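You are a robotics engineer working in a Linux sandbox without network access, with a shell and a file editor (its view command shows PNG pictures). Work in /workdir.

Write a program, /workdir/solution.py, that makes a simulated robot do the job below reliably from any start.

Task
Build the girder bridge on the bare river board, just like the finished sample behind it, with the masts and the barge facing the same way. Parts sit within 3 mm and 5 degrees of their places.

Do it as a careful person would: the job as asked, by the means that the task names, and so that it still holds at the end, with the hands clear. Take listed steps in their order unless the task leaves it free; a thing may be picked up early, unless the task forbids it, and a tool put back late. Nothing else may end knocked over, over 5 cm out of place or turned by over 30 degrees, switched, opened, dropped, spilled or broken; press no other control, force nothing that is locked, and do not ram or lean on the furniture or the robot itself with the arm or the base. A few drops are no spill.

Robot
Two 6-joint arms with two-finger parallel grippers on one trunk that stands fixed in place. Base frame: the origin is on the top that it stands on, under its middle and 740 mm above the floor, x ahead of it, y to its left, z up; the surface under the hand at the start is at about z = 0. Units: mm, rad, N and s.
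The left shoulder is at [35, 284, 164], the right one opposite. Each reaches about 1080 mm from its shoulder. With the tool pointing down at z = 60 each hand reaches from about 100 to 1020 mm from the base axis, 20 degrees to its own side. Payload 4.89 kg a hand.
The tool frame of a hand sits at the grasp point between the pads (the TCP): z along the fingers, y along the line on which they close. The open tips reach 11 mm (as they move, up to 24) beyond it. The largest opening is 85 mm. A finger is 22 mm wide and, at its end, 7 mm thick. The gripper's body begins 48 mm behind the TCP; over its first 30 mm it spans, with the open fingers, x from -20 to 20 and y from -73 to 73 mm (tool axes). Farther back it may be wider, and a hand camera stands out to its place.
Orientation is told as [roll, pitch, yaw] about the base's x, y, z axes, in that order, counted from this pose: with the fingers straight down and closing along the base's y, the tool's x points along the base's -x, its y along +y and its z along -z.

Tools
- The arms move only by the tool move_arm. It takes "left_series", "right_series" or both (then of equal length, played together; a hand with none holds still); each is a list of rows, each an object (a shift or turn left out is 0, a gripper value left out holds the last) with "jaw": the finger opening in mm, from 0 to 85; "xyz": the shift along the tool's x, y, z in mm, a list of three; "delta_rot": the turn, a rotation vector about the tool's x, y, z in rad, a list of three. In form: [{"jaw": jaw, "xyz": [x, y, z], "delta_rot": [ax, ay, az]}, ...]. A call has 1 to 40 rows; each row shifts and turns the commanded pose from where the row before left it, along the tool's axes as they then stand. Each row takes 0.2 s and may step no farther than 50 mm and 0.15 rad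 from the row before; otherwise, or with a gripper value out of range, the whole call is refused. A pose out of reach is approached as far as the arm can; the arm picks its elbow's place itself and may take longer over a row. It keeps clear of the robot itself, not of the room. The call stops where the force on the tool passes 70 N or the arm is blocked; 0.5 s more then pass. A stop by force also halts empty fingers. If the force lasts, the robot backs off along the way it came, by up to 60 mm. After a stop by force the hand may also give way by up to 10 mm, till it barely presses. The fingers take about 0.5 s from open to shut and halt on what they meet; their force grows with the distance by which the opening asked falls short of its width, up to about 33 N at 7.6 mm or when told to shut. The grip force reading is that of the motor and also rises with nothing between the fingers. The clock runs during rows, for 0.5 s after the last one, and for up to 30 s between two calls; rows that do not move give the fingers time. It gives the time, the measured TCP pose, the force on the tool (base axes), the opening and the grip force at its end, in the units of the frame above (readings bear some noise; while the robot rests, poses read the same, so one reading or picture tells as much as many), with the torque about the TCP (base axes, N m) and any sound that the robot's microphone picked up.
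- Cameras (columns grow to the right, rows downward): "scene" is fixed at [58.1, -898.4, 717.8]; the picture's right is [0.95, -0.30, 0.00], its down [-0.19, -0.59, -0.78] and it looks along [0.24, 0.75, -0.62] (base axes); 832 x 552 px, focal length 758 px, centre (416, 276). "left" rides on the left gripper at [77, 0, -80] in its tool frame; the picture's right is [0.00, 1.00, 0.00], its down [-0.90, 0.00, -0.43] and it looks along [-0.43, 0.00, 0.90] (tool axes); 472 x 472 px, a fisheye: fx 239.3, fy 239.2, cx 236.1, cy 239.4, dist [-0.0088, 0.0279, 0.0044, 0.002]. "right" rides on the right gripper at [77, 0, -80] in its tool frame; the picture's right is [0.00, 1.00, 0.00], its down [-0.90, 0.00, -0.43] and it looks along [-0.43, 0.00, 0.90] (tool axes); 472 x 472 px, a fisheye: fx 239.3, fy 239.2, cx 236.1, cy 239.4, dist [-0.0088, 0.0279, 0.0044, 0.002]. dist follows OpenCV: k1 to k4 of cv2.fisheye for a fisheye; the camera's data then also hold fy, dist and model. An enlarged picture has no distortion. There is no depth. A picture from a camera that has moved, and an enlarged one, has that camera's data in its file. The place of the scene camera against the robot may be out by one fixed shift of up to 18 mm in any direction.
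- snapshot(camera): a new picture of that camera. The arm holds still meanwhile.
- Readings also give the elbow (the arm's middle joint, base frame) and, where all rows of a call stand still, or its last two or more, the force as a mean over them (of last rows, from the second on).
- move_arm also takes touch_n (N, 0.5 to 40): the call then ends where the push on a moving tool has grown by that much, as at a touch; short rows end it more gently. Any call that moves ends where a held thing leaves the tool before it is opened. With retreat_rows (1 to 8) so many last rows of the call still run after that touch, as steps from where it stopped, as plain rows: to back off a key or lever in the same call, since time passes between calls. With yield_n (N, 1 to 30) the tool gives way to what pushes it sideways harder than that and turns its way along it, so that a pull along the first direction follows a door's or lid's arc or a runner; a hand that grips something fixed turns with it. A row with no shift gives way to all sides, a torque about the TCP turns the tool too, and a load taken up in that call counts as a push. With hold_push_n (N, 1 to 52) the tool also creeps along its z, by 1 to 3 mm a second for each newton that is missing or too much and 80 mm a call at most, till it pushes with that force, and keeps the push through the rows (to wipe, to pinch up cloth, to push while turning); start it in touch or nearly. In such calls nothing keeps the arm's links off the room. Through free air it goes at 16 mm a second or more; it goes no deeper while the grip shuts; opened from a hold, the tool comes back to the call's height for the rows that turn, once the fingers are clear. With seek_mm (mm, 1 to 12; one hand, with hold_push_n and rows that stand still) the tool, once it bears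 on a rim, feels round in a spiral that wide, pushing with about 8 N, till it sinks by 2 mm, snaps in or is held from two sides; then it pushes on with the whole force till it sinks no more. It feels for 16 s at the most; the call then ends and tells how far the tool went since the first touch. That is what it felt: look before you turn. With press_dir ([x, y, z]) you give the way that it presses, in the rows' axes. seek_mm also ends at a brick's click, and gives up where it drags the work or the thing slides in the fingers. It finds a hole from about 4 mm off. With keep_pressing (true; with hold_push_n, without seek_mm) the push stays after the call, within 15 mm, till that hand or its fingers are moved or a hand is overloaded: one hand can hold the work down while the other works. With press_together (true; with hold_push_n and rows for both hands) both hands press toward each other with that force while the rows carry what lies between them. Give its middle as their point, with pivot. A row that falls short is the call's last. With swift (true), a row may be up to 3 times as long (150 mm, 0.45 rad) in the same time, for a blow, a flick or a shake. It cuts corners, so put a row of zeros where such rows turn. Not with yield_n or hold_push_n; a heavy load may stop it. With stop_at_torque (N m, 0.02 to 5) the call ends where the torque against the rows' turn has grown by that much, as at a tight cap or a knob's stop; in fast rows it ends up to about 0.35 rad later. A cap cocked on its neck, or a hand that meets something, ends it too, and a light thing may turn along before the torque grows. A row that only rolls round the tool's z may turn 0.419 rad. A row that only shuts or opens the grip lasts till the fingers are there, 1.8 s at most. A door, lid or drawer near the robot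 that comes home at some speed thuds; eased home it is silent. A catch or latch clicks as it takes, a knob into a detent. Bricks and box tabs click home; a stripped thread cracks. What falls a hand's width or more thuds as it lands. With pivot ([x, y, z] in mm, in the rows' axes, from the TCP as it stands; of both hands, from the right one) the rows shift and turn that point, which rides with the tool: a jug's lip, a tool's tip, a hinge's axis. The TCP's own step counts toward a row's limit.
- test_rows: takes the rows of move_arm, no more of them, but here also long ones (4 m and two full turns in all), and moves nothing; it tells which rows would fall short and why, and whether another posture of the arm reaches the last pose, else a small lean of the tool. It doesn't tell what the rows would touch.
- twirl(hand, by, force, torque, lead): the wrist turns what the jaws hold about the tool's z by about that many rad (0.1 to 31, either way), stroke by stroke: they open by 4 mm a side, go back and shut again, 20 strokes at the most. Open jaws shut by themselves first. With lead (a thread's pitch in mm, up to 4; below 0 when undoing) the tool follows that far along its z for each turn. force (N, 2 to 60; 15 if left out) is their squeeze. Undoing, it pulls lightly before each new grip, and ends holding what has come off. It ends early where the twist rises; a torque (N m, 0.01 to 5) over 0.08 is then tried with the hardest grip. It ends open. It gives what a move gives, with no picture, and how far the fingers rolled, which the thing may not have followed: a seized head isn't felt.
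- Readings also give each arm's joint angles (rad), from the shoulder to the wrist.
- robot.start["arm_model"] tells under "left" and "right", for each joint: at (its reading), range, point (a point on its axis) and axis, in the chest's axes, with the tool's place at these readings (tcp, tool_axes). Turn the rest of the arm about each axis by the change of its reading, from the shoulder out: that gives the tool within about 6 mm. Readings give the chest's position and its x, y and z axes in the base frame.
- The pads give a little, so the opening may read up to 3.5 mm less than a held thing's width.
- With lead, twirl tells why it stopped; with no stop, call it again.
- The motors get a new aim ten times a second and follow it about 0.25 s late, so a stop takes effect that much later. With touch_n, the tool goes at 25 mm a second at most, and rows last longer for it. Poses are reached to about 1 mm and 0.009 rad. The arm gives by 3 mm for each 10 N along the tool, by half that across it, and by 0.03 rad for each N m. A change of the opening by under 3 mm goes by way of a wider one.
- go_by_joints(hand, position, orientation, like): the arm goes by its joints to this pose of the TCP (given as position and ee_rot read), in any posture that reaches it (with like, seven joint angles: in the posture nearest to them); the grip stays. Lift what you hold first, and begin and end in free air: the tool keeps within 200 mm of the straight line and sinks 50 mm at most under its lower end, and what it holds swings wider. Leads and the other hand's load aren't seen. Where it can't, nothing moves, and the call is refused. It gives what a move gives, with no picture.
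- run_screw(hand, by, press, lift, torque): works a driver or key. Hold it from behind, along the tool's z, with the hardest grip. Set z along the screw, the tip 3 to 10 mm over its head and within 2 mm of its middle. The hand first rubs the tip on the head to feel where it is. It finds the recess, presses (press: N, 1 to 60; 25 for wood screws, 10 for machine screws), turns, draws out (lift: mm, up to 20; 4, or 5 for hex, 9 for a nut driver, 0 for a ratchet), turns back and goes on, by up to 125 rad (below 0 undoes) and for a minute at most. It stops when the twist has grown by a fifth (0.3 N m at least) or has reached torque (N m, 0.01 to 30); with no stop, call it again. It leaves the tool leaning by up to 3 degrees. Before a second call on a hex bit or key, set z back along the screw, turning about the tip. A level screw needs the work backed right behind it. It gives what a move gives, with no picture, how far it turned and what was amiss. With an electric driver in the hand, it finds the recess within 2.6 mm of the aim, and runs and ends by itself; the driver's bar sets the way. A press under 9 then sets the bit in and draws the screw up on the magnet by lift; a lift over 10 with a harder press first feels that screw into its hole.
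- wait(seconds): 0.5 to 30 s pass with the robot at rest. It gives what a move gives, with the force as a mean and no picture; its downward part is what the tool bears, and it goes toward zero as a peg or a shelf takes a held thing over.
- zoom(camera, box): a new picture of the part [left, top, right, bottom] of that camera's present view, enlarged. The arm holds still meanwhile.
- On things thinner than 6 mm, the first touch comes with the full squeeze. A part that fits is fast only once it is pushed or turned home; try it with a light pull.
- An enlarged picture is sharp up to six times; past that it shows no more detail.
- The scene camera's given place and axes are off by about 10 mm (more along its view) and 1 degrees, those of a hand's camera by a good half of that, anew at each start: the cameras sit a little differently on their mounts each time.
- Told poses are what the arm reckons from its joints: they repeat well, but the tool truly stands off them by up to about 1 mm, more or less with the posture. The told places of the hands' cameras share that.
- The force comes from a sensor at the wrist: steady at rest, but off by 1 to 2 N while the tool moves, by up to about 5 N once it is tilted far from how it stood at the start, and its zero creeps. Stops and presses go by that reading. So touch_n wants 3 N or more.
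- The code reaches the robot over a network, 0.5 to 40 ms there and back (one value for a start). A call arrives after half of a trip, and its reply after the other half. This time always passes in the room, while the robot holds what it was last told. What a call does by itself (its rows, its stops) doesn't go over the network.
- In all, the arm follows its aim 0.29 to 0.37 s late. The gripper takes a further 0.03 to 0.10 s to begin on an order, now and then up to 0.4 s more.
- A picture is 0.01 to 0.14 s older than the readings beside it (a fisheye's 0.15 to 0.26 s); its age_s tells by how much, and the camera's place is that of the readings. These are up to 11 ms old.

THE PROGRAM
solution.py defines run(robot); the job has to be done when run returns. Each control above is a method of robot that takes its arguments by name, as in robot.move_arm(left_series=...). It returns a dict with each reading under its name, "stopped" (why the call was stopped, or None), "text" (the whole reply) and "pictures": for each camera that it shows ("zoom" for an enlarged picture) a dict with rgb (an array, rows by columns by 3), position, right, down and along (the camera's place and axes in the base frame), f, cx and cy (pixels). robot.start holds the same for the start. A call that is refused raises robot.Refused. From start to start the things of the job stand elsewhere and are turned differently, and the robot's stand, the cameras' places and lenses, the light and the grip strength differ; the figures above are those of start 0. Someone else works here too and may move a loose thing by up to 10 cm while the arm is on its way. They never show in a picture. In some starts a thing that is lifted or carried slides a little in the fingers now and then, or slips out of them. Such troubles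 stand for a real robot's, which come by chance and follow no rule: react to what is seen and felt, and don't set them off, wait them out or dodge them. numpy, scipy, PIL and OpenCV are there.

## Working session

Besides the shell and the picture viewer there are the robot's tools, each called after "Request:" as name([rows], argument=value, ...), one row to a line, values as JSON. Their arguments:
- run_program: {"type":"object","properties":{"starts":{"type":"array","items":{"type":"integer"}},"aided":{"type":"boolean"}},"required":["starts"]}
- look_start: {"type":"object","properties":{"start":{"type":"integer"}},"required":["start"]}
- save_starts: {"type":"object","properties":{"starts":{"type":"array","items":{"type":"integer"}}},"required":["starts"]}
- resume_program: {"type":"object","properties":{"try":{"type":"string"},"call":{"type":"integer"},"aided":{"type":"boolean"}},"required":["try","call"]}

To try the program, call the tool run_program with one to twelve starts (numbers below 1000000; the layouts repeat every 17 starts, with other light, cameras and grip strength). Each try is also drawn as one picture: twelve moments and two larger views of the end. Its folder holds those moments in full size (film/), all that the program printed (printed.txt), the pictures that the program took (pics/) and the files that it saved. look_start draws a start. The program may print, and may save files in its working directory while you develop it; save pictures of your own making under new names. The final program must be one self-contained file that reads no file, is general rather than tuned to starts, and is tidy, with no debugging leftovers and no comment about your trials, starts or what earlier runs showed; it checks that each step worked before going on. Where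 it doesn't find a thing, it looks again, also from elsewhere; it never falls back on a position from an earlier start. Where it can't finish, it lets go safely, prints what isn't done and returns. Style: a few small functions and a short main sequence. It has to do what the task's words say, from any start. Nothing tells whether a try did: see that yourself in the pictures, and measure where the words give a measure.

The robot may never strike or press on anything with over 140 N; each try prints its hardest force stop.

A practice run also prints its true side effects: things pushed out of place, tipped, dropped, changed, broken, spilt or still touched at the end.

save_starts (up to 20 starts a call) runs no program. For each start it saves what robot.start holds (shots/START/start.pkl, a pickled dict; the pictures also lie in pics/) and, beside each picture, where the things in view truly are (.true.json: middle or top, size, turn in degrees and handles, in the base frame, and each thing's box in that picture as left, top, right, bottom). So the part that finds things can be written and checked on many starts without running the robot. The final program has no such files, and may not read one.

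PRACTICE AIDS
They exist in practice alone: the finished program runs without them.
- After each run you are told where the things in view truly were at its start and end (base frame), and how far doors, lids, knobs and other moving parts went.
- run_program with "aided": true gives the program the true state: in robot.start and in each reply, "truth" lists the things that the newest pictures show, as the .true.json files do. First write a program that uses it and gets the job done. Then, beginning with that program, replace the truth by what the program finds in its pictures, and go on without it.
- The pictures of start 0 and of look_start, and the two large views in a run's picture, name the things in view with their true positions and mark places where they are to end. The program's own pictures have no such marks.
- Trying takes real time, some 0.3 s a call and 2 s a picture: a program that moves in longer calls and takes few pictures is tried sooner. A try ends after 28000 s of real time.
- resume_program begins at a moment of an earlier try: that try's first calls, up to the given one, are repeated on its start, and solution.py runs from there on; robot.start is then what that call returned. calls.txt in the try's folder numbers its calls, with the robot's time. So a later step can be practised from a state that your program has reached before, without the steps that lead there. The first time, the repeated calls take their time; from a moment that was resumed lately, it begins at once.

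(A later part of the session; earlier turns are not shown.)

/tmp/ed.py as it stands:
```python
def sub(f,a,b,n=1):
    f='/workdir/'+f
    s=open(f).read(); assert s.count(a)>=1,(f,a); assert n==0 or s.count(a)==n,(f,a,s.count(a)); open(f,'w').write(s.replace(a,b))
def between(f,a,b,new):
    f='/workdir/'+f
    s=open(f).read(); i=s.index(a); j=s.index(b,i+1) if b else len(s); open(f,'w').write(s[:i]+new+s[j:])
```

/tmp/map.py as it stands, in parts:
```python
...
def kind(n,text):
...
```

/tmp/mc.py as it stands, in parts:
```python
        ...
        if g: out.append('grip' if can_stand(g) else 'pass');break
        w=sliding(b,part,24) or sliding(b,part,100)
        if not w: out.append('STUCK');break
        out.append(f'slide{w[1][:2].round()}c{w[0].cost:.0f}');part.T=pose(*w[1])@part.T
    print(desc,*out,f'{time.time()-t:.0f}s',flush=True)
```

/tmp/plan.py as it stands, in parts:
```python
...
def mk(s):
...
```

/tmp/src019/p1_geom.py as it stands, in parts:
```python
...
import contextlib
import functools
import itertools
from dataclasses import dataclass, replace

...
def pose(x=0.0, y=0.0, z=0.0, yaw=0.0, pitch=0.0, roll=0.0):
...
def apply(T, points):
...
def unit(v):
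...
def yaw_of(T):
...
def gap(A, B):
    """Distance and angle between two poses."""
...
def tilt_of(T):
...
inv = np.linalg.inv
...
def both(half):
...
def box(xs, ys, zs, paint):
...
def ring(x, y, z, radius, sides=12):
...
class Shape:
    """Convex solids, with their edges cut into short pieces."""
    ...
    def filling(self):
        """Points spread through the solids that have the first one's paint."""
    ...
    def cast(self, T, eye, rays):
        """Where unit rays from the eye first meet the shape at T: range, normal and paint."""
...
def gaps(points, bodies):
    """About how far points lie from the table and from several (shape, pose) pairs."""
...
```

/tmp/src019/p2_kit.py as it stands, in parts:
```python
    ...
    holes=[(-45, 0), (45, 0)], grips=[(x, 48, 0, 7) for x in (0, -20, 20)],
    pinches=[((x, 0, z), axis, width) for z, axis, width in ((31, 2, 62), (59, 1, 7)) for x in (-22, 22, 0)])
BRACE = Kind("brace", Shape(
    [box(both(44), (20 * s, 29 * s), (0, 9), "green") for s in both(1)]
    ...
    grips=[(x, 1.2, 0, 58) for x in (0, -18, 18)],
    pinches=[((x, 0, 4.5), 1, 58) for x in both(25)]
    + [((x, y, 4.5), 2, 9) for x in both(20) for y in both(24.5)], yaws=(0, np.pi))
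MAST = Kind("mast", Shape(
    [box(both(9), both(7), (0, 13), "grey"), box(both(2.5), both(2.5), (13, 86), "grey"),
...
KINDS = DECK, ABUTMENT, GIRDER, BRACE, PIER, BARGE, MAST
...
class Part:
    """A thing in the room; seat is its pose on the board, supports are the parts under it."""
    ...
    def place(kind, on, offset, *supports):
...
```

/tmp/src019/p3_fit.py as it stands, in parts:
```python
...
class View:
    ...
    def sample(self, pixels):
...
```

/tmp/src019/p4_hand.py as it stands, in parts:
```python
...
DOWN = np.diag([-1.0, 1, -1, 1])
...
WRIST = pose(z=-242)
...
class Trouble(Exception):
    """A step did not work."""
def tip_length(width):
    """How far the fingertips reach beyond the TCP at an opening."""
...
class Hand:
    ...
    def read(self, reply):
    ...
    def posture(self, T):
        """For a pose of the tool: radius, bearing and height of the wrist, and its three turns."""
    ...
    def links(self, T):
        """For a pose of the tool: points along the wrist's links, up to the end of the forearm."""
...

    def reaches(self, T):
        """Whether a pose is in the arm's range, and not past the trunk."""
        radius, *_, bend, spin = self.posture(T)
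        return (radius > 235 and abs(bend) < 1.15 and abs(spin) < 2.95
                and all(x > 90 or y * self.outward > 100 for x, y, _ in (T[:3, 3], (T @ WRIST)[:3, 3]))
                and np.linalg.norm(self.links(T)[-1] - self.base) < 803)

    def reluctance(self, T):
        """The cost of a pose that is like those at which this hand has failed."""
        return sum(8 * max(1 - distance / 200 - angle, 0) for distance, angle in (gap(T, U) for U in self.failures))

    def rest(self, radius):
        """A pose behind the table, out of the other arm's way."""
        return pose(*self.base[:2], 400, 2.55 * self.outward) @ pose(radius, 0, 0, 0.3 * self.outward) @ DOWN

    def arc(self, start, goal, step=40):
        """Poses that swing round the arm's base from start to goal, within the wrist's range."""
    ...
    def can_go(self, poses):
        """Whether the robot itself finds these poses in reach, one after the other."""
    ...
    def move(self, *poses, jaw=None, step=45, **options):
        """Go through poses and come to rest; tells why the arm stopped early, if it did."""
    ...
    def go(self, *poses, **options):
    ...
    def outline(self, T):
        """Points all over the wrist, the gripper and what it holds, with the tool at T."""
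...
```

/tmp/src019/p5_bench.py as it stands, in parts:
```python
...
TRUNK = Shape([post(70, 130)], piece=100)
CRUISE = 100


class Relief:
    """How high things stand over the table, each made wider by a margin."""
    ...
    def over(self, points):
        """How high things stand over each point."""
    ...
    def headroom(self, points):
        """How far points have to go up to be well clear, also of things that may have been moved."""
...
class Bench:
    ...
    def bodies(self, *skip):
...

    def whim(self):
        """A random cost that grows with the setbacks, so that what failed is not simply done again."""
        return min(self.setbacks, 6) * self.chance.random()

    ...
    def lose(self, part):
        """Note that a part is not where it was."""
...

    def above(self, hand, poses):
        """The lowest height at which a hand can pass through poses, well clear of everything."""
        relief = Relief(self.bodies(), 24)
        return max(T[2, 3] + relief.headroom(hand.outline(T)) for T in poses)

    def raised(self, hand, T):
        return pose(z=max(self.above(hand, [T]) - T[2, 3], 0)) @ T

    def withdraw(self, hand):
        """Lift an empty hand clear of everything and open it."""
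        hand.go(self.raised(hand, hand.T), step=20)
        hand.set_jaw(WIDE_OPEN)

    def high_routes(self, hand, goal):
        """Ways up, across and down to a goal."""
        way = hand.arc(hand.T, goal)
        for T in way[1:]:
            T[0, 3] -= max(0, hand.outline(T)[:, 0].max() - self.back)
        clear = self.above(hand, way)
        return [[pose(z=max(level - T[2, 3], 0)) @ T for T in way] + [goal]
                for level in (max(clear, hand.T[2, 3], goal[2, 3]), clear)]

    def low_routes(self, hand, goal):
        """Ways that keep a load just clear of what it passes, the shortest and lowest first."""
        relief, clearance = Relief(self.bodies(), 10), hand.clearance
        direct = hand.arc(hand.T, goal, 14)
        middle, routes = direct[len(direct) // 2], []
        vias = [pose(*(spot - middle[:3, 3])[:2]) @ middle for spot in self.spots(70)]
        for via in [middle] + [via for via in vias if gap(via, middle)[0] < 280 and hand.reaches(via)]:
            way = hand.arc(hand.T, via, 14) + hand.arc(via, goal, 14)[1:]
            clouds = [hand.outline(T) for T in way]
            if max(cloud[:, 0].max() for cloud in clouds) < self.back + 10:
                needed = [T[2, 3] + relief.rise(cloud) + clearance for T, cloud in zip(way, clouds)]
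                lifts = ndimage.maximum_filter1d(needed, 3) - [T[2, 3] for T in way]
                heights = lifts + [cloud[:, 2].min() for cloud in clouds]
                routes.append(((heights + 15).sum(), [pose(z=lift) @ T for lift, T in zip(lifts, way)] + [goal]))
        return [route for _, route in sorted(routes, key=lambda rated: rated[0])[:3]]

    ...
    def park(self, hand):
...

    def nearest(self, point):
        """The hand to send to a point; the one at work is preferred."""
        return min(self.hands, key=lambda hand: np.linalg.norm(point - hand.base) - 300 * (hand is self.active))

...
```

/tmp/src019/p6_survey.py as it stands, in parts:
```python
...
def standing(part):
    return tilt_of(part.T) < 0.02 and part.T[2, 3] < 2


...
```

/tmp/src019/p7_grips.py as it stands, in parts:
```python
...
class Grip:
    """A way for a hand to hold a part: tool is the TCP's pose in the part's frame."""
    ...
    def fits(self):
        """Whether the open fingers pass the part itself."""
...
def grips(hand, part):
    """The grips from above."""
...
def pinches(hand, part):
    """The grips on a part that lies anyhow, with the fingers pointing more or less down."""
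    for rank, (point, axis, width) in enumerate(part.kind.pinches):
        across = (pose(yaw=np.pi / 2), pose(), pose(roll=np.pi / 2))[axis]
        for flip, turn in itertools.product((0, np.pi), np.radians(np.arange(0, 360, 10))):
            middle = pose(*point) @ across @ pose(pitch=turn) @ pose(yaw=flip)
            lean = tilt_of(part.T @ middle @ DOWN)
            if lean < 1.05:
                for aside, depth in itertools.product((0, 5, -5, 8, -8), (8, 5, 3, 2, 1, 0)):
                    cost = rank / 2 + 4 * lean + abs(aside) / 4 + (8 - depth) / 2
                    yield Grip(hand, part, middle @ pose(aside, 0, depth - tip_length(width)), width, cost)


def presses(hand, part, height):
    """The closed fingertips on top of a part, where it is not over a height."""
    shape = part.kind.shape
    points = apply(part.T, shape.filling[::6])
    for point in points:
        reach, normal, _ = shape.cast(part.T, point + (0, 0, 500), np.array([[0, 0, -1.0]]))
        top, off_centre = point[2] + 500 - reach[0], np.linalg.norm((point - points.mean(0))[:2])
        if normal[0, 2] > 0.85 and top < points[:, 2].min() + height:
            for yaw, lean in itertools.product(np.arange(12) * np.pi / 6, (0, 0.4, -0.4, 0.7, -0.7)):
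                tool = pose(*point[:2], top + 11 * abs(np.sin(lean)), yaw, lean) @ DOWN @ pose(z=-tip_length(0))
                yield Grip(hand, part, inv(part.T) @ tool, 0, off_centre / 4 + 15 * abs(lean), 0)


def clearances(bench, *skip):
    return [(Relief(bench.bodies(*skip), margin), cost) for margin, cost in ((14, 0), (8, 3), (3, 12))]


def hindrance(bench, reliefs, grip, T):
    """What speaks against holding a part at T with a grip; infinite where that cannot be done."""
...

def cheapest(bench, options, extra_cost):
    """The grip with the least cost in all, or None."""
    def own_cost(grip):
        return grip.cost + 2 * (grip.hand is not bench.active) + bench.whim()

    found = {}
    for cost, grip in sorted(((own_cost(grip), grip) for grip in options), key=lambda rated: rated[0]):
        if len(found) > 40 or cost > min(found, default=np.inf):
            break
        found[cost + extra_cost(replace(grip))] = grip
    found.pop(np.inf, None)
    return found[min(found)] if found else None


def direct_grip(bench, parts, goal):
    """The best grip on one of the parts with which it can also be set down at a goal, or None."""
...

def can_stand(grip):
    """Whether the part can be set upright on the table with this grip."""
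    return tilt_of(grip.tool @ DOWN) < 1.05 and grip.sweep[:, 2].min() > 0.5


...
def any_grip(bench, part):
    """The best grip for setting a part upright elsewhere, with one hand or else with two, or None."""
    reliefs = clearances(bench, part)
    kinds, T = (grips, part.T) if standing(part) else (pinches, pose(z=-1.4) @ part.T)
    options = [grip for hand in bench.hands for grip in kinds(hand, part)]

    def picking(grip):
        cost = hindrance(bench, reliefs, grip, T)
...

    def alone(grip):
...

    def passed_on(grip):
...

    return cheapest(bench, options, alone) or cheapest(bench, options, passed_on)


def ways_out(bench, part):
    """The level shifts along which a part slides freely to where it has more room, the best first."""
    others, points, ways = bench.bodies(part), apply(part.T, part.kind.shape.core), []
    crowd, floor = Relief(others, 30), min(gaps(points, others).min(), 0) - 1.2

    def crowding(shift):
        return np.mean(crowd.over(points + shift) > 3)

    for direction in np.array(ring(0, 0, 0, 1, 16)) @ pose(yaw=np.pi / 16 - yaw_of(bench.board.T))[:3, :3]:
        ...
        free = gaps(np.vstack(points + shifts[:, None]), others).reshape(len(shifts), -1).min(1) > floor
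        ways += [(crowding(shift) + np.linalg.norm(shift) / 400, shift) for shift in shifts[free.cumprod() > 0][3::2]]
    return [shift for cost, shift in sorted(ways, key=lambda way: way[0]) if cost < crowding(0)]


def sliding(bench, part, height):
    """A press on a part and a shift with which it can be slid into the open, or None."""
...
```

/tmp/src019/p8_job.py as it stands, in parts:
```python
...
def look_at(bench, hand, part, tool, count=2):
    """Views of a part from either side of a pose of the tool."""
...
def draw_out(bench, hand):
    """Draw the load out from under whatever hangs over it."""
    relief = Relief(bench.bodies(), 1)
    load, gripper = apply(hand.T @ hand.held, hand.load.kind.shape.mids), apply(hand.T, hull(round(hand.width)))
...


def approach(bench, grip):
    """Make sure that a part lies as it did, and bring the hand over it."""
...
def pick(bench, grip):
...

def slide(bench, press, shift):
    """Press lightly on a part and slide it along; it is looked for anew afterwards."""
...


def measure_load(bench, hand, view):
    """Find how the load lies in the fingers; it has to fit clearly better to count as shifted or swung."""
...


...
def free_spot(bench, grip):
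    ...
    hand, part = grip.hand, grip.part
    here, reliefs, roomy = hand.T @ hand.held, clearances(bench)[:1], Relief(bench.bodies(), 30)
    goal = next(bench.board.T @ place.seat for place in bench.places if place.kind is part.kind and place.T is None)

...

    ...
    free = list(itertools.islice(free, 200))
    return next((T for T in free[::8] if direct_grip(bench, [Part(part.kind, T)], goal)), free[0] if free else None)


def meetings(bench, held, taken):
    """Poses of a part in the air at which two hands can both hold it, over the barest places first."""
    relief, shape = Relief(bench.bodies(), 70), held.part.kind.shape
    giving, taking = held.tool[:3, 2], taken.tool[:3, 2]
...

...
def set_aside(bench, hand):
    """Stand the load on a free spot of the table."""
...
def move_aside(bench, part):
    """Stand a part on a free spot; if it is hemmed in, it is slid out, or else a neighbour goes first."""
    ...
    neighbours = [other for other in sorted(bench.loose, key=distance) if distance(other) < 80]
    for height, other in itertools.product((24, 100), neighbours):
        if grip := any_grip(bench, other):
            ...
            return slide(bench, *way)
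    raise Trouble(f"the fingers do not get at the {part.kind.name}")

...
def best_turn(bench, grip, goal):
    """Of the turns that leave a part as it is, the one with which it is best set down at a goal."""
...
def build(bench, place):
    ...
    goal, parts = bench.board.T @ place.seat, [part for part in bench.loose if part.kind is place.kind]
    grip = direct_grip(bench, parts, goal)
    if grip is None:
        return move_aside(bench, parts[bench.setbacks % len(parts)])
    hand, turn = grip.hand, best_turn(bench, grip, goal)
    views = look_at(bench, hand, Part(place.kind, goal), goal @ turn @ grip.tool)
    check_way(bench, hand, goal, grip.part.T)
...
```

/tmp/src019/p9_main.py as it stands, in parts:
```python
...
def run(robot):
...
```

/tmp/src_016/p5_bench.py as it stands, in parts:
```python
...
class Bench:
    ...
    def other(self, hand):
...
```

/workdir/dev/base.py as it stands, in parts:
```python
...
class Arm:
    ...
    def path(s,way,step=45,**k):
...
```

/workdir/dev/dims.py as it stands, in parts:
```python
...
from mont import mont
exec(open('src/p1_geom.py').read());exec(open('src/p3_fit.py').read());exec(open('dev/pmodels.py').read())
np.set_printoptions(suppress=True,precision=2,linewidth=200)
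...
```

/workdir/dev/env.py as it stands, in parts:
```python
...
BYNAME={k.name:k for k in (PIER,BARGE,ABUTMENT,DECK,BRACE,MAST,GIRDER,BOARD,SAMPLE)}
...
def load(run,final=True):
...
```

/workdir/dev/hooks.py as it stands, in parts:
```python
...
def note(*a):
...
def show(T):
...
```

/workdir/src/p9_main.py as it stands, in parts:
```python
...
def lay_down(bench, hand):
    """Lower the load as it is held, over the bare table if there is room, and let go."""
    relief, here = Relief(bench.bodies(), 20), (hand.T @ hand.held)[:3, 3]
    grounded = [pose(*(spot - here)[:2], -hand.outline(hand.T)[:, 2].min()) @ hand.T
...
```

```bash
cd /workdir; cat > /tmp/e1.py <<'E'
exec(open('/tmp/ed.py').read())
sub('src/p1_geom.py','import functools\n','import functools\nimport heapq\n')
between('src/p4_hand.py','    def reaches(self, T):','    def rest(self',
'''    def reaches(self, T):
        """Whether a pose is in the arm's range, clear of the other's shoulder and not past the trunk."""
        radius, *_, bend, spin = self.posture(T)
        line = np.linspace(T, T @ WRIST, 3)[:, :3, 3]
        return (radius > 235 and abs(bend) < 1.15 and abs(spin) < 2.95
                and 152 < np.linalg.norm(self.links(T)[-1] - self.base) < 803
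                and np.linalg.norm(line - self.other.base, axis=1).min() > 170
                and all(x > 90 or y * self.outward > 100 for x, y, _ in line))

    def reluctance(self, T):
        """The cost of a pose that is like those at which this hand has failed; infinite if it is one of them."""
        near = [max(1 - distance / 200 - angle, 0) for distance, angle in (gap(T, U) for U in self.failures)]
        return 8 * sum(near) if max(near, default=0) < 0.9 else np.inf

''')
f='src/p5_bench.py'
sub(f,'CRUISE = 100\n','''UNSEEN = Shape([box((150, 600), (680 * s, 1500 * s), (0, 320), "") for s in both(1)], piece=1000)
CRUISE = 100
''')
sub(f,'''    def whim(self):''','''    def relief(self, margin, *skip):
        """What the hands keep clear of: all that is known, and the back of the table far to either side."""
        unseen = [] if self.board.T is None else [(UNSEEN, pose(*self.board.T[:2, 3]))]
        return Relief(self.bodies(*skip) + unseen, margin)

    def whim(self):''')
between(f,'    def above(self, hand, poses):','    def withdraw(','''    def raised(self, hand, T):
        return pose(z=max(self.relief(24).headroom(hand.outline(T)), 0)) @ T

''')
between(f,'    def high_routes(','    def low_routes(','''    def high_routes(self, hand, goal):
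        """Ways up, across and down to a goal: a level one, and one that is no higher than it has to be."""
        way, relief = hand.arc(hand.T, goal), self.relief(24)
        for T in way[1:]:
            T[0, 3] -= max(0, hand.outline(T)[:, 0].max() - self.back)
        heights = np.array(way)[:, 2, 3]
        needed = heights + [relief.headroom(hand.outline(T)) for T in way]
        return [[pose(z=max(lift, 0)) @ T for lift, T in zip(levels - heights, way)] + [goal]
                for levels in (max(*needed, *heights[[0, -1]]), ndimage.maximum_filter1d(needed, 5))]

''')
sub(f,'Relief(self.bodies(), 10)','self.relief(10)')
sub(f,'''    def nearest(self, point):''','''    def gets_to(self, hand, hover, tool):
        """Whether the robot itself finds a way for a hand to a pose, by way of one above it."""
        if hand.reluctance(tool) < np.inf:
            self.park(hand.other)
            if any(hand.can_go([*route, tool]) for route in self.high_routes(hand, hover)):
                return True
            hand.failures.append(tool)
        return False

    def nearest(self, point):''')
f='src/p7_grips.py'
sub(f,'Relief(bench.bodies(*skip), margin)','bench.relief(margin, *skip)')
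between(f,'def presses(','def clearances(','''def nudges(hand, part, tip, cost):
    """The closed fingers with their lowest edge at a point."""
    for yaw, lean in itertools.product(np.arange(12) * np.pi / 6, (0, 0.4, -0.4, 0.7, -0.7)):
        tool = pose(*tip, yaw, lean) @ DOWN @ pose(11 * np.sign(lean), 0, -tip_length(0))
        yield Grip(hand, part, inv(part.T) @ tool, 0, cost + 15 * abs(lean), 0)


def pushes(hand, part, direction):
    """The closed fingers behind a part that is to go in a direction."""
    points = apply(part.T, part.kind.shape.filling)
    in_line = points[np.argsort(abs(np.cross(direction, points - points.mean(0))[:, 2]))[:25]]
    x, y, z = in_line[np.argmin(in_line @ direction)]
    for behind, height in itertools.product((12, 16, 21, 27), (points[:, 2].min() + 1, z - 5)):
        if height < points[:, 2].min() + 30:
            yield from nudges(hand, part, (x, y, height) - behind * direction, behind / 4)


def presses(hand, part):
    """The closed fingers on the level places and the ridges of a part."""
    shape, rays = part.kind.shape, unit(np.vstack([ring(0, 0, -500, radius) for radius in (1, 3, 5, 12)]))
    points = apply(part.T, shape.filling[::6])
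    for point in points:
        tops = point[2] + 500 - shape.cast(part.T, point + (0, 0, 500), rays)[0]
        if tops.max() < tops[:-12].max() + 1.2:
            off_centre, tall = np.linalg.norm((point - points.mean(0))[:2]), tops.max() - points[:, 2].min()
            yield from nudges(hand, part, (*point[:2], tops.max()), 6 + off_centre / 4 + max(tall - 24, 0) / 3)


''')
between(f,'def cheapest(','def can_stand(','''def ranked(bench, options, extra_cost):
    """The grips that can be done, from the least cost in all upward."""
    queue = []
    rated = [(grip.cost + 2 * (grip.hand is not bench.active) + bench.whim(), i, grip) for i, grip in enumerate(options)]
    for cost, i, grip in sorted(rated):
        while len(queue) > 40 or queue and queue[0][0] < cost:
            yield heapq.heappop(queue)[2]
        if (total := cost + extra_cost(replace(grip))) < np.inf:
            heapq.heappush(queue, (total, i, grip))
    yield from (grip for *_, grip in sorted(queue))


def attainable(bench, grip, *poses):
    """Whether the hand gets to the part where it is, and at other poses."""
    return all(bench.gets_to(grip.hand, T @ grip.hover, T @ grip.tool) for T in (grip.part.T, *poses))


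def direct_grips(bench, parts, goal):
    """The grips on one of the parts with which it can also be set down at a goal, the best first."""
    reliefs = {part: clearances(bench, part) for part in parts}

    def extra_cost(grip):
        part = grip.part
        return (hindrance(bench, reliefs[part], grip, part.T) + gap(goal, part.T)[0] / 500
                + min(hindrance(bench, reliefs[part], grip, goal @ pose(yaw=yaw)) for yaw in part.kind.yaws))

    return ranked(bench, (grip for part in parts for hand in bench.hands for grip in grips(hand, part)), extra_cost)


''')
between(f,'    kinds, T = (grips, part.T)','    def picking(','''    T = part.T if standing(part) else pose(z=-1.4) @ part.T

''')
sub(f,'''    return cheapest(bench, options, alone) or cheapest(bench, options, passed_on)
''','''    for kinds, cost in [(grips, alone)] * standing(part) + [(pinches, alone), (pinches, passed_on)]:
        for grip in ranked(bench, (grip for hand in bench.hands for grip in kinds(hand, part)), cost):
            if attainable(bench, grip):
                return grip
''')
between(f,'def sliding(',None,'''def sliding(bench, part):
    """A nudge and a shift with which a part can be slid into the open, or None."""
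    reliefs = clearances(bench, part)

    def usable(options):
        return [nudge for nudge in options if hindrance(bench, reliefs, replace(nudge), part.T) < np.inf]

    on_top = usable(nudge for hand in bench.hands for nudge in presses(hand, part))
    for shift in ways_out(bench, part)[:6]:
        behind = usable(nudge for hand in bench.hands for nudge in pushes(hand, part, unit(shift)))
        options = on_top + [nudge for nudge in behind if nudge.fits()]
        way = [pose(*share * shift) @ part.T for share in (0, 0.5, 1)]
        for nudge in ranked(bench, options, lambda grip: max(hindrance(bench, reliefs, grip, T) for T in way)):
            if attainable(bench, nudge, way[-1]):
                return nudge, shift
''')
sub(f,"ways += [(crowding(shift) + np.linalg.norm(shift) / 400, shift) for shift in shifts[free.cumprod() > 0][3::2]]\n    return [shift for cost, shift in sorted(ways, key=lambda way: way[0]) if cost < crowding(0)]",
"ways += [(crowding(shift) + np.linalg.norm(shift) / 400, shift) for shift in shifts[free.cumprod() > 0][4::2]]\n    return [shift for cost, shift in sorted(ways, key=lambda way: way[0] + bench.whim() / 30) if cost < crowding(0)]")
sub('src/p6_survey.py','return tilt_of(part.T) < 0.02 and part.T[2, 3] < 2','return bool(tilt_of(part.T) < 0.02 and part.T[2, 3] < 2)')
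f='src/p8_job.py'
sub(f,'Relief(bench.bodies(), 1)','bench.relief(1)')
sub(f,'Relief(bench.bodies(), 30)','bench.relief(30)')
sub(f,'Relief(bench.bodies(), 70)','bench.relief(70)')
sub('src/p9_main.py','Relief(bench.bodies(), 20)','bench.relief(20)')
between(f,'def slide(','def measure_load(','''def slide(bench, nudge, shift):
    """Push a part along, or press lightly on it and drag it; it is looked for anew afterwards."""
    hand, part, beside = nudge.hand, nudge.part, nudge.fits()
    approach(bench, nudge)
    tool = part.T @ nudge.tool
    note("  slide", shift, beside, show(tool))
    hand.failures.append(tool)
    if beside:
        hand.go(tool, step=5, touch_n=6)
        hand.move(pose(*shift) @ tool, step=3, touch_n=6)
    else:
        hand.move(tool @ pose(z=6), step=2, touch_n=4)
        hand.move(pose(*shift) @ hand.T, step=5, hold_push_n=3.5, press_dir=(-hand.T[2, :3]).tolist())
    part.T = pose(*shift) @ part.T
    bench.lose(part)
    hand.go(hand.T @ inv(nudge.tool) @ nudge.hover, step=10)
    bench.withdraw(hand)


''')
sub(f,'''    return next((T for T in free[::8] if direct_grip(bench, [Part(part.kind, T)], goal)), free[0] if free else None)
''','''    handy = (T for T in free[::8] if any(direct_grips(bench, [Part(part.kind, T)], goal)))
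    return next((T for T in itertools.chain(handy, free) if bench.gets_to(hand, T @ grip.hover, T @ grip.tool)), None)
''')
between(f,'    for height, other in itertools.product((24, 100), neighbours):','    raise Trouble(f"the fingers do not get at','''    for other in neighbours:
        if grip := any_grip(bench, other):
            pick(bench, grip)
            return set_aside(bench, grip.hand)
        if way := sliding(bench, other):
            return slide(bench, *way)
''')
between(f,'    grip = direct_grip(bench, parts, goal)\n','    views = look_at(bench, hand, Part(place.kind, goal)','''    options = ((grip, best_turn(bench, grip, goal)) for grip in direct_grips(bench, parts, goal))
    grip, turn = next(((grip, turn) for grip, turn in options if attainable(bench, grip, goal @ turn)), (None, None))
    if grip is None:
        return move_aside(bench, parts[bench.setbacks % len(parts)])
    hand = grip.hand
''')
E
python /tmp/e1.py; sed -n 1,40p /tmp/resc.py
```

```text
import sys; sys.path.insert(0,'/tmp')
from plan import *
def rests(kind):
    pts=np.vstack([p for p,_ in kind.shape.solids]); hull=ConvexHull(pts); com=kind.shape.filling.mean(0); out=[]
    for s,e in zip(hull.simplices,hull.equations):
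        p=com-(com@e[:3]+e[3])*e[:3]; w=np.linalg.lstsq(np.vstack([pts[s].T,np.ones(3)]),np.r_[p,1],rcond=None)[0]
        if w.min()>-1e-6 and not any(abs(e[:3]@o[0])>.999 and e[:3]@o[0]>0 for o in out):
            R=Rotation.align_vectors([[0,0,-1]],[e[:3]])[0]; T=twist(np.r_[0,0,0,R.as_rotvec()]); T[2,3]=-apply(T,pts)[:,2].min(); T[:2,3]=-apply(T,com)[:2]
            out.append((e[:3],T))
    return out
if __name__=='__main__':
  for kind in KINDS:
    for n,rest in rests(kind):
        if n[2]<-.99 or (kind not in (BARGE,GIRDER) and n[2]<.999): continue
        res=[];t=time.time()
        for yaw in (0.3,2.0,4.0):
            b=mk(0);b.loose=[];part=Part(kind,pose(430,-120,0,yaw)@rest);b.loose.append(part)
            g=any_grip(b,part)
            if g is None: res.append('NONE');continue
            h=g.hand;b.loose.remove(part);h.T=part.T@g.tool;h.load=part;h.held=inv(g.tool);h.width=g.width-1
            r=f"{h.side[0]} w{g.width:.0f} c{g.cost:.0f} lean{np.degrees(tilt_of(h.T@DOWN)):.0f}"
            held=grip_of(h)
            if can_stand(held):
                T=free_spot(b,held); r+=f" stand{np.degrees(tilt_of(g.tool@DOWN)):.0f} {T is not None}"
            else:
                tk=next(takeovers(held),None); m=tk and next(meetings(b,held,tk),None)
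                r+=f" pass c{tk.cost:.0f} a{np.degrees(np.arccos(tk.tool[:3,2]@g.tool[:3,2])):.0f} {None if m is None else m[:3,3].round()}" if tk else ' nopass'
            res.append(r)
        print(kind.name,n.round(1),' | '.join(res),f'{time.time()-t:.0f}s',flush=True)
```

```bash
cd /workdir; export OMP_NUM_THREADS=1 OPENBLAS_NUM_THREADS=1; python - <<'E'
exec(open('/tmp/ed.py').read())
sub('src/p7_grips.py','(12, 16, 21, 27)','(6, 11, 15, 21, 27)')
s=open('/tmp/plan.py').read()
s=s.replace("class R: pass","class R: pass\nBench.gets_to=lambda self,hand,hover,tool: True\ndef direct_grip(b,parts,goal): return next(direct_grips(b,parts,goal),None)\ndef from_run(run,call=None):\n    C=pickle.load(open(f'/workdir/runs/{run}/checkpoints.pkl','rb'));S=pickle.loads(C[call or max(C)]);b=mk(int(run.split('start')[1])%17)\n    b.board.T,b.sample.T,b.back=S['board'],S['sample'],S['back']\n    for p,(T,seat) in zip(b.places,S['places']): p.T,p.seat=T,seat\n    b.loose=[Part(BYNAME[n],T) for n,T in S['loose']];b.trimmings=[Part(BYNAME[n],T) for n,T in S['trimmings']];return b")
open('/tmp/plan.py','w').write(s)
s=open('/tmp/mc.py').read()
s=s.replace("sliding(b,part,24) or sliding(b,part,100)","sliding(b,part)").replace("f'slide{w[1]","f'{\"push\" if w[0].fits() else \"drag\"}{w[1]")
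open('/tmp/mc.py','w').write(s)
E
cat > /tmp/st.py <<'E'
import sys; sys.path.insert(0,'/tmp')
from plan import *
for a in sys.argv[1:]:
    run,*c=a.split(':');b=from_run(run,int(c[0]) if c else None)
    for part in [p for p in b.loose if not standing(p)] or b.loose[:1]:
        for step in range(3):
            t=time.time();g=any_grip(b,part);print(run,part.kind.name,show(part.T),'grip',g and (g.hand.side,g.width,round(g.cost,1),show(part.T@g.tool@DOWN),can_stand(g)),round(time.time()-t))
            if g: break
            t=time.time();w=sliding(b,part);print('   slide',w and (w[0].hand.side,'push' if w[0].fits() else 'drag',round(w[0].cost,1),show(part.T@w[0].tool@pose(z=tip_length(0))@DOWN),w[1]),round(time.time()-t))
            if not w: break
            part.T=pose(*w[1])@part.T
E
python /tmp/st.py 019_start63:678 019_start63 019_start66 019_start61 & python /tmp/plan.py 0 1 2 3 4 5 6 7 8 9 10 11 12 13 14 15 16 > /tmp/plan.txt; wait; cat /tmp/plan.txt
```

```text
019_start63 girder (384.1,-84.3,27.4,-90.4 up [-0.    0.92 -0.38]) grip None 7
   slide ('left', 'drag', np.float64(11.8), '(422.6,-68.2,15.0,60.0)', array([23.1 , -9.57,  0.  ])) 5
019_start63 girder (407.2,-93.9,27.4,-90.4 up [-0.    0.92 -0.38]) grip None 6
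   slide None 3
019_start63 girder (393.4,-95.0,27.4,-89.7 up [-0.    0.92 -0.38]) grip None 6
   slide ('left', 'drag', np.float64(10.1), '(400.5,-69.6,31.2,60.0)', array([  9.57, -23.1 ,   0.  ])) 5
019_start63 girder (403.0,-118.0,27.4,-89.7 up [-0.    0.92 -0.38]) grip None 6
   slide None 3
019_start66 brace (263.5,37.0,18.7,87.7 up [-0.   -0.63  0.77]) grip None 8
   slide ('left', 'drag', np.float64(12.5), '(235.9,28.8,11.8,-0.0)', array([-25.  ,  -0.07,   0.  ])) 4
019_start66 brace (238.5,36.9,18.7,87.7 up [-0.   -0.63  0.77]) grip None 8
   slide None 3
019_start61 girder (193.6,372.5,1.0,-120.4) grip ('left', 7, np.float64(4.3), '(210.1,400.7,72.6,59.6 up [-0.64 -0.    0.77])', np.True_) 0
0 pie:l[19,0.0,54] abu:l[26,0.0,60] abu:l[24,0.0,60] bar:l1/0/3[38,0.0,40] dec:l[21,0.5,84] dec:l0/3/0[15,0.0,84] gir:l[18,0.0,98] gir:l[28,0.0,98] gir:l[41,0.0,150] gir:l[27,0.0,150] bra:r[37,0.6,150] bra:r0/3/0[22,0.3,150] mas:r[25,0.0,154] mas:r[24,0.0,103] 7 5
1 pie:l[12,0.0,54] abu:l[19,0.0,60] abu:l1/0/0[25,0.0,81] bar:l0/0/3[39,0.0,40] dec:l[29,0.6,89] dec:l1/3/0[15,0.0,91] gir:l[24,0.0,98] gir:l[21,0.0,98] gir:l[27,0.0,150] gir:r[27,0.0,150] bra:r[37,0.6,150] bra:r[29,0.5,150] mas:r[28,0.0,154] mas:r[32,0.0,154] 8 5
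2 pie:l[16,0.0,54] abu:l[16,0.0,60] abu:l[39,0.0,60] bar:l0/0/3[40,0.0,40] dec:l[37,0.1,99] dec:l1/0/0[41,0.6,88] gir:l[27,0.0,98] gir:l[27,0.0,99] gir:l[24,0.0,150] gir:r[50,0.0,150] bra:l[23,0.3,150] bra:l[36,0.3,150] mas:l[29,0.0,154] mas:l[21,0.0,154] 8 5
3 pie:l1/0/0[13,0.0,54] abu:l[40,0.0,60] abu:r[46,0.0,60] bar:r0/12/3[28,0.0,86] dec:r[18,0.4,89] dec:r[15,0.1,84] gir:r[36,0.0,99] gir:r[37,0.0,99] gir:r[25,0.0,150] gir:l[35,0.0,160] bra:l[38,0.5,150] bra:r[48,0.6,150] mas:r[35,0.0,154] mas:r[31,0.0,154] 8 5
4 pie:l[23,0.0,54] abu:l[21,0.0,60] abu:r1/0/3[37,0.0,84] bar:r0/0/3[31,0.0,40] dec:r[37,0.1,101] dec:r2/0/0[22,0.4,93] gir:r[39,0.0,98] gir:r[28,0.0,99] gir:r[27,0.0,150] gir:r[28,0.0,160] bra:r[39,0.7,150] bra:r[50,0.7,150] mas:r[29,0.0,154] mas:r[39,0.0,154] 8 5
5 pie:l[24,0.0,54] abu:l[47,0.0,96] abu:r[50,0.0,60] bar:r0/3/3[32,0.0,40] dec:r[13,0.1,84] dec:r1/12/0[13,0.0,94] gir:r[22,0.0,99] gir:r[31,0.0,99] gir:r[30,0.0,150] gir:r1/0/0[34,0.0,160] bra:r[39,0.6,150] bra:l[32,0.4,150] mas:l[37,0.0,154] mas:l[22,0.0,154] 8 5
6 pie:r[33,0.0,56] abu:r[28,0.0,99] abu:r[19,0.0,109] bar:r4/0/3[26,0.0,90] dec:r[23,0.3,84] dec:r1/0/0[13,0.2,88] gir:r[28,0.0,98] gir:r[25,0.0,98] gir:r[24,0.0,150] gir:r[28,0.0,160] bra:r[31,0.5,150] bra:r[34,0.5,150] mas:r[31,0.0,154] mas:r[22,0.0,154] 7 5
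7 pie:l[30,0.0,120] abu:l[16,0.0,73] abu:l[30,0.0,99] bar:l0/12/3[37,0.0,45] dec:l[18,0.1,84] dec:l2/3/0[24,0.5,93] gir:l[24,0.0,98] gir:l[26,0.0,99] gir:r[19,0.0,150] gir:r2/0/0[18,0.0,150] bra:r[33,0.6,150] bra:l[36,0.4,150] mas:l[39,0.0,103] mas:l[43,0.0,103] 7 4
8 pie:l0/3/0[21,0.0,54] abu:l1/0/0[45,0.0,98] abu:r[47,0.0,96] bar:r0/3/3[26,0.0,86] dec:r[19,0.4,89] dec:r[22,0.3,89] gir:r[35,0.0,98] gir:r[35,0.0,98] gir:r0/3/0[41,0.0,150] gir:r[36,0.0,160] bra:l[26,0.4,150] bra:l[36,0.6,150] mas:l[24,0.0,154] mas:l[26,0.0,154] 8 5
9 pie:l[13,0.0,54] abu:l[19,0.0,60] abu:l[38,0.0,60] bar:l0/0/3[31,0.0,78] dec:l[24,0.2,84] dec:l[34,0.5,88] gir:l[25,0.0,98] gir:l[33,0.0,98] gir:l[42,0.0,150] gir:l[27,0.0,150] bra:l[30,0.6,150] bra:l[40,0.7,150] mas:l[21,0.0,154] mas:l[25,0.0,154] 8 5
10 pie:l[14,0.0,54] abu:l[18,0.0,60] abu:l[32,0.0,60] bar:l1/3/3[34,0.0,86] dec:l[43,0.2,114] dec:l0/12/0[26,0.3,101] gir:l[27,0.0,98] gir:l[29,0.0,98] gir:l[21,0.0,150] gir:NONE bra:l[48,0.6,150] bra:l[36,0.5,150] mas:l[25,0.0,154] mas:l[15,0.0,154] 8 5
11 pie:l0/3/0[26,0.0,64] abu:l[14,0.0,99] abu:l[25,0.0,126] bar:l0/0/3[32,0.0,40] dec:l[19,0.1,84] dec:l2/3/0[26,0.5,90] gir:l[33,0.0,99] gir:l[30,0.0,99] gir:l[25,0.0,150] gir:r[22,0.0,150] bra:l[24,0.2,150] bra:l4/0/0[22,0.0,156] mas:l[33,0.0,154] mas:l[16,0.0,103] 7 5
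12 pie:l[24,0.0,54] abu:l[21,0.0,60] abu:l[23,0.0,60] bar:l0/0/3[35,0.0,40] dec:l[24,0.3,84] dec:l0/12/0[26,0.5,88] gir:l[32,0.0,98] gir:l[26,0.0,98] gir:l[28,0.0,150] gir:l1/0/0[24,0.0,150] bra:l[29,0.6,150] bra:l[37,0.6,150] mas:l[28,0.0,154] mas:l[30,0.0,154] 7 5
13 pie:l[19,0.0,54] abu:l[39,0.0,60] abu:r[42,0.0,60] bar:r2/0/3[33,0.0,60] dec:r[22,0.2,84] dec:r0/12/0[26,0.5,88] gir:r[37,0.0,98] gir:r[40,0.0,98] gir:r[39,0.0,150] gir:l1/0/0[36,0.0,158] bra:l[50,0.5,150] bra:r[38,0.6,150] mas:r[24,0.0,154] mas:r[35,0.0,154] 9 6
14 pie:l[17,0.0,54] abu:l[25,0.0,60] abu:l4/0/0[28,0.0,102] bar:l0/0/3[28,0.0,86] dec:l[24,0.3,89] dec:l[22,0.2,84] gir:l[25,0.0,98] gir:l[26,0.0,98] gir:l[25,0.0,150] gir:r[18,0.0,150] bra:r[40,0.4,150] bra:r4/0/0[57,0.0,157] mas:r[22,0.0,154] mas:r[24,0.0,154] 6 4
15 pie:l[18,0.0,54] abu:l[18,0.0,60] abu:l4/0/0[32,0.0,102] bar:l4/3/3[41,0.1,59] dec:l[16,0.2,84] dec:l[27,0.5,99] gir:l[26,0.0,99] gir:l[24,0.0,99] gir:l[35,0.0,150] gir:l[34,0.0,150] bra:r[34,0.6,150] bra:r[26,0.4,150] mas:r[25,0.0,154] mas:r[24,0.0,154] 7 5
16 pie:l[19,0.0,54] abu:r[28,0.0,60] abu:r[38,0.0,60] bar:r0/0/3[24,0.0,40] dec:r[13,0.1,84] dec:r[29,0.3,89] gir:r[29,0.0,99] gir:r[42,0.0,150] gir:r[24,0.0,150] gir:l1/0/0[48,0.0,150] bra:l[25,0.5,150] bra:l[37,0.5,150] mas:l[28,0.0,154] mas:l[19,0.0,154] 7 5
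```

```bash
cd /workdir; export OMP_NUM_THREADS=1 OPENBLAS_NUM_THREADS=1; python - <<'E'
exec(open('/tmp/ed.py').read())
sub('src/p2_kit.py',"""    pinches=[((x, 0, z), axis, width) for z, axis, width in ((31, 2, 62), (59, 1, 7)) for x in (-22, 22, 0)])""",
"""    pinches=[((x, 0, z), axis, width) for z, axis, width in ((31, 2, 62), (59, 1, 7)) for x in (-22, 22, 0)]
    + [((x, 0, 4), 2, 8) for x in both(46)])""")
sub('src/p2_kit.py',"""    pinches=[((x, 0, 4.5), 1, 58) for x in both(25)]
    + [((x, y, 4.5), 2, 9) for x in both(20) for y in both(24.5)], yaws=(0, np.pi))""","""    pinches=[((x, 0, 4.5), 1, 58) for x in both(25)]
    + [((x, y, 4.5), 2, 9) for x in both(20) for y in both(24.5)]
    + [((x, 0, 4.5), 0, 5) for x in both(41.5)], yaws=(0, np.pi))""")
sub('src/p7_grips.py',"""                    cost = rank / 2 + 4 * lean + abs(aside) / 4 + (8 - depth) / 2
                    yield Grip(hand, part, middle @ pose(aside, 0, depth - tip_length(width)), width, cost)""",
"""                    cost = rank / 2 + 4 * lean + abs(aside) / 4 + (8 - depth) / 2
                    tool = middle @ pose(aside, 0, depth - tip_length(width))
                    yield Grip(hand, part, tool, width, cost, min(width + 2, 12))""")
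sub('src/p7_grips.py',"""    crowd, floor = Relief(others, 30), min(gaps(points, others).min(), 0) - 1.2

    def crowding(shift):
        return np.mean(crowd.over(points + shift) > 3)
""","""    crowds, floor = [Relief(others, margin) for margin in (20, 45, 80)], min(gaps(points, others).min(), 0) - 1.2

    def crowding(shift):
        return np.mean([crowd.over(points + shift) > 3 for crowd in crowds])
""")
E
python /tmp/st.py 019_start63:678 019_start63 019_start66 & timeout 560 python /tmp/mc.py $(seq 1 60) > /tmp/mc1.txt; wait; cat /tmp/mc1.txt | grep -v "direct [0-9]s"
```

```text
019_start63 girder (384.1,-84.3,27.4,-90.4 up [-0.    0.92 -0.38]) grip ('left', 8, np.float64(9.1), '(397.5,-38.4,48.6,-90.4 up [ 0.   -0.38  0.92])', np.False_) 10
019_start63 girder (393.4,-95.0,27.4,-89.7 up [-0.    0.92 -0.38]) grip ('left', 8, np.float64(4.6), '(403.5,-140.9,41.3,-90.0 up [ 0.   -0.38  0.92])', np.False_) 3
019_start66 brace (263.5,37.0,18.7,87.7 up [-0.   -0.63  0.77]) grip ('left', 5, np.float64(8.4), '(250.3,-4.0,44.5,-2.3 up [ 0.16 -0.    0.99])', np.True_) 1
1 s8 k7 girder (138.7,98.5,16.2,11.1 up [ 0.    0.98 -0.21]) pass 1s
2 s14 k4 deck (129.4,90.8,0.0,1.1) drag[35.  0.]c10 direct 19s
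3 s13 k2 abutment (-182.6,-17.4,12.0,-149.9) grip 0s
5 s11 k11 brace (-110.8,-109.4,44.0,170.0 up [1. 0. 0.]) grip 0s
6 s7 k7 girder (126.2,-44.2,12.0,178.8) grip 7s
7 s16 k9 girder (-143.9,-127.6,70.3,-3.9 up [-0.92  0.   -0.39]) grip 0s
8 s12 k5 deck (-49.7,-122.3,29.0,165.9 up [ 0. -1.  0.]) pass 0s
12 s10 k4 deck (9.9,37.7,41.0,13.9 up [ 0. -1.  0.]) pass 1s
13 s15 k12 mast (196.9,-76.1,7.8,175.6 up [ 0.   -1.   -0.06]) pass 7s
15 s15 k10 brace (86.8,105.6,29.0,161.9 up [ 0. -1.  0.]) pass 2s
18 s15 k6 girder (145.2,-134.6,70.3,142.5 up [-0.92  0.   -0.39]) grip 0s
19 s10 k6 girder (28.4,75.3,70.3,5.8 up [ 0.92  0.   -0.39]) grip 0s
21 s5 k11 brace (-21.7,113.7,44.0,-178.4 up [-1.  0.  0.]) grip 0s
23 s0 k10 brace (76.9,90.7,44.0,161.0 up [1. 0. 0.]) pass 1s
24 s6 k5 deck (-46.9,58.9,12.0,-144.2) grip 0s
28 s11 k12 mast (216.8,77.1,7.8,-177.5 up [ 0.   -1.   -0.06]) grip 1s
30 s1 k4 deck (61.2,95.6,0.0,-1.8) drag[55.  0.]c10 direct 18s
32 s14 k3 barge (-94.5,122.8,0.0,-174.4) grip 1s
33 s14 k6 girder (126.3,-40.9,12.0,-5.9) grip 0s
34 s1 k1 abutment (163.6,91.2,53.7,-31.0 up [ 0.5  -0.12 -0.86]) pass 0s
37 s2 k10 brace (99.9,119.1,44.0,-66.4 up [1. 0. 0.]) grip 0s
41 s11 k13 mast (-245.6,78.5,10.1,120.9 up [ 1.    0.   -0.09]) pass 1s
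44 s11 k2 abutment (-141.2,30.3,12.0,171.2) grip 0s
47 s1 k10 brace (47.6,105.5,29.0,-76.6 up [0. 1. 0.]) grip 0s
48 s2 k6 girder (103.8,54.6,12.0,11.5) grip 0s
50 s13 k11 brace (-81.1,-113.7,9.0,83.5 up [-0.  0. -1.]) pass 0s
53 s12 k1 abutment (153.4,-53.3,36.2,-177.3 up [1. 0. 0.]) grip 0s
54 s5 k3 barge (-87.8,-11.6,12.0,-165.0) grip 0s
55 s16 k11 brace (-47.3,126.2,44.0,176.4 up [-1.  0.  0.]) grip 0s
58 s8 k5 deck (-141.4,-81.7,29.0,-170.0 up [ 0. -1.  0.]) pass 0s
59 s13 k8 girder (-86.4,-130.8,70.3,172.0 up [-0.92  0.   -0.39]) grip 0s
```

```bash
cd /workdir; export OMP_NUM_THREADS=1 OPENBLAS_NUM_THREADS=1; cat > /tmp/stat.py <<'E'
import sys; sys.path.insert(0,'/tmp')
from plan import *
def foot(p):
    s=p.kind.shape;return apply(p.T,box((s.low[0],s.high[0]),(s.low[1],s.high[1]),(0,),'')[0])[[0,1,3,2],:2]
def pdist(A,B):
    def d(A,B):
        m=1e9
        for p in A:
            for a,b in zip(B,np.roll(B,1,0)):
                t=np.clip((p-a)@(b-a)/((b-a)@(b-a)),0,1);m=min(m,np.linalg.norm(p-a-t*(b-a)))
        return m
    if cv2.intersectConvexConvex(np.float32(A),np.float32(B))[0]>0: return -1
    return min(d(A,B),d(B,A))
if __name__=='__main__':
  rel={k.name:[] for k in KINDS}
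  for s in range(17):
    b=mk(s);P=b.loose
    print(s,b.board.T[:2,3],'gaps',np.sort([pdist(foot(p),foot(q)) for p,q in itertools.combinations(P,2)])[:3].round(),'board',round(min(pdist(foot(p),foot(b.board)) for p in P)),'sample',round(min(pdist(foot(p),foot(b.sample)) for p in P)),
      'base',np.sort([np.linalg.norm(p.T[:2,3]-h.base[:2]) for p in P for h in b.hands])[:2].round(),'trunk',round(min(np.linalg.norm(p.T[:2,3]) for p in P)))
    for p in P: rel[p.kind.name].append([*(p.T[:2,3]-b.board.T[:2,3]),np.degrees(yaw_of(p.T))%180])
  for k,v in rel.items(): v=np.array(v);print(k,'dx',v[:,0].min().round(),v[:,0].max().round(),'|dy|',abs(v[:,1]).min().round(),abs(v[:,1]).max().round(),'yaw',np.quantile(v[:,2],[0,.25,.5,.75,1]).round())
E
python /tmp/stat.py
```

```text
0 [279. -50.] gaps [22. 22. 26.] board 21 sample 32 base [185. 253.] trunk 154
1 [329.   0.] gaps [24. 32. 37.] board 28 sample 3 base [175. 215.] trunk 248
2 [329.   0.] gaps [22. 38. 42.] board 23 sample 26 base [177. 251.] trunk 170
3 [329.   0.] gaps [17. 26. 30.] board 28 sample 27 base [198. 256.] trunk 281
4 [ 329. -100.] gaps [23. 27. 30.] board 19 sample 0 base [258. 313.] trunk 271
5 [329.   0.] gaps [33. 34. 42.] board 20 sample 17 base [221. 231.] trunk 327
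6 [ 329. -500.] gaps [26. 31. 35.] board 32 sample 28 base [238. 282.] trunk 271
7 [229.  50.] gaps [19. 24. 25.] board 18 sample 29 base [158. 185.] trunk 276
8 [329.   0.] gaps [29. 30. 31.] board 33 sample 18 base [192. 242.] trunk 263
9 [329.   0.] gaps [24. 32. 36.] board 25 sample 20 base [192. 261.] trunk 212
10 [329. 100.] gaps [20. 20. 24.] board 21 sample 74 base [142. 254.] trunk 209
11 [279.  50.] gaps [16. 23. 27.] board 18 sample 11 base [183. 213.] trunk 250
12 [329.   0.] gaps [20. 20. 25.] board 21 sample 23 base [235. 235.] trunk 299
13 [ 329. -100.] gaps [20. 21. 30.] board 23 sample 23 base [223. 265.] trunk 284
14 [229.   0.] gaps [26. 35. 36.] board 42 sample 22 base [168. 189.] trunk 258
15 [329.   0.] gaps [19. 34. 43.] board 21 sample 28 base [183. 221.] trunk 251
16 [329.   0.] gaps [37. 44. 51.] board 30 sample 30 base [160. 170.] trunk 239
deck dx -156.0 264.0 |dy| 50.0 341.0 yaw [  4.  86.  91. 101. 168.]
abutment dx -195.0 320.0 |dy| 2.0 449.0 yaw [  1.  32.  82. 131. 174.]
girder dx -149.0 87.0 |dy| 203.0 358.0 yaw [ 50.  76.  86.  97. 145.]
brace dx -214.0 318.0 |dy| 171.0 476.0 yaw [ 13.  60. 100. 128. 179.]
pier dx -164.0 241.0 |dy| 2.0 331.0 yaw [  1.  47.  92. 157. 173.]
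barge dx 152.0 228.0 |dy| 19.0 236.0 yaw [ 24.  82.  96. 116. 153.]
mast dx 100.0 236.0 |dy| 18.0 284.0 yaw [  1.  67.  92. 122. 178.]
```

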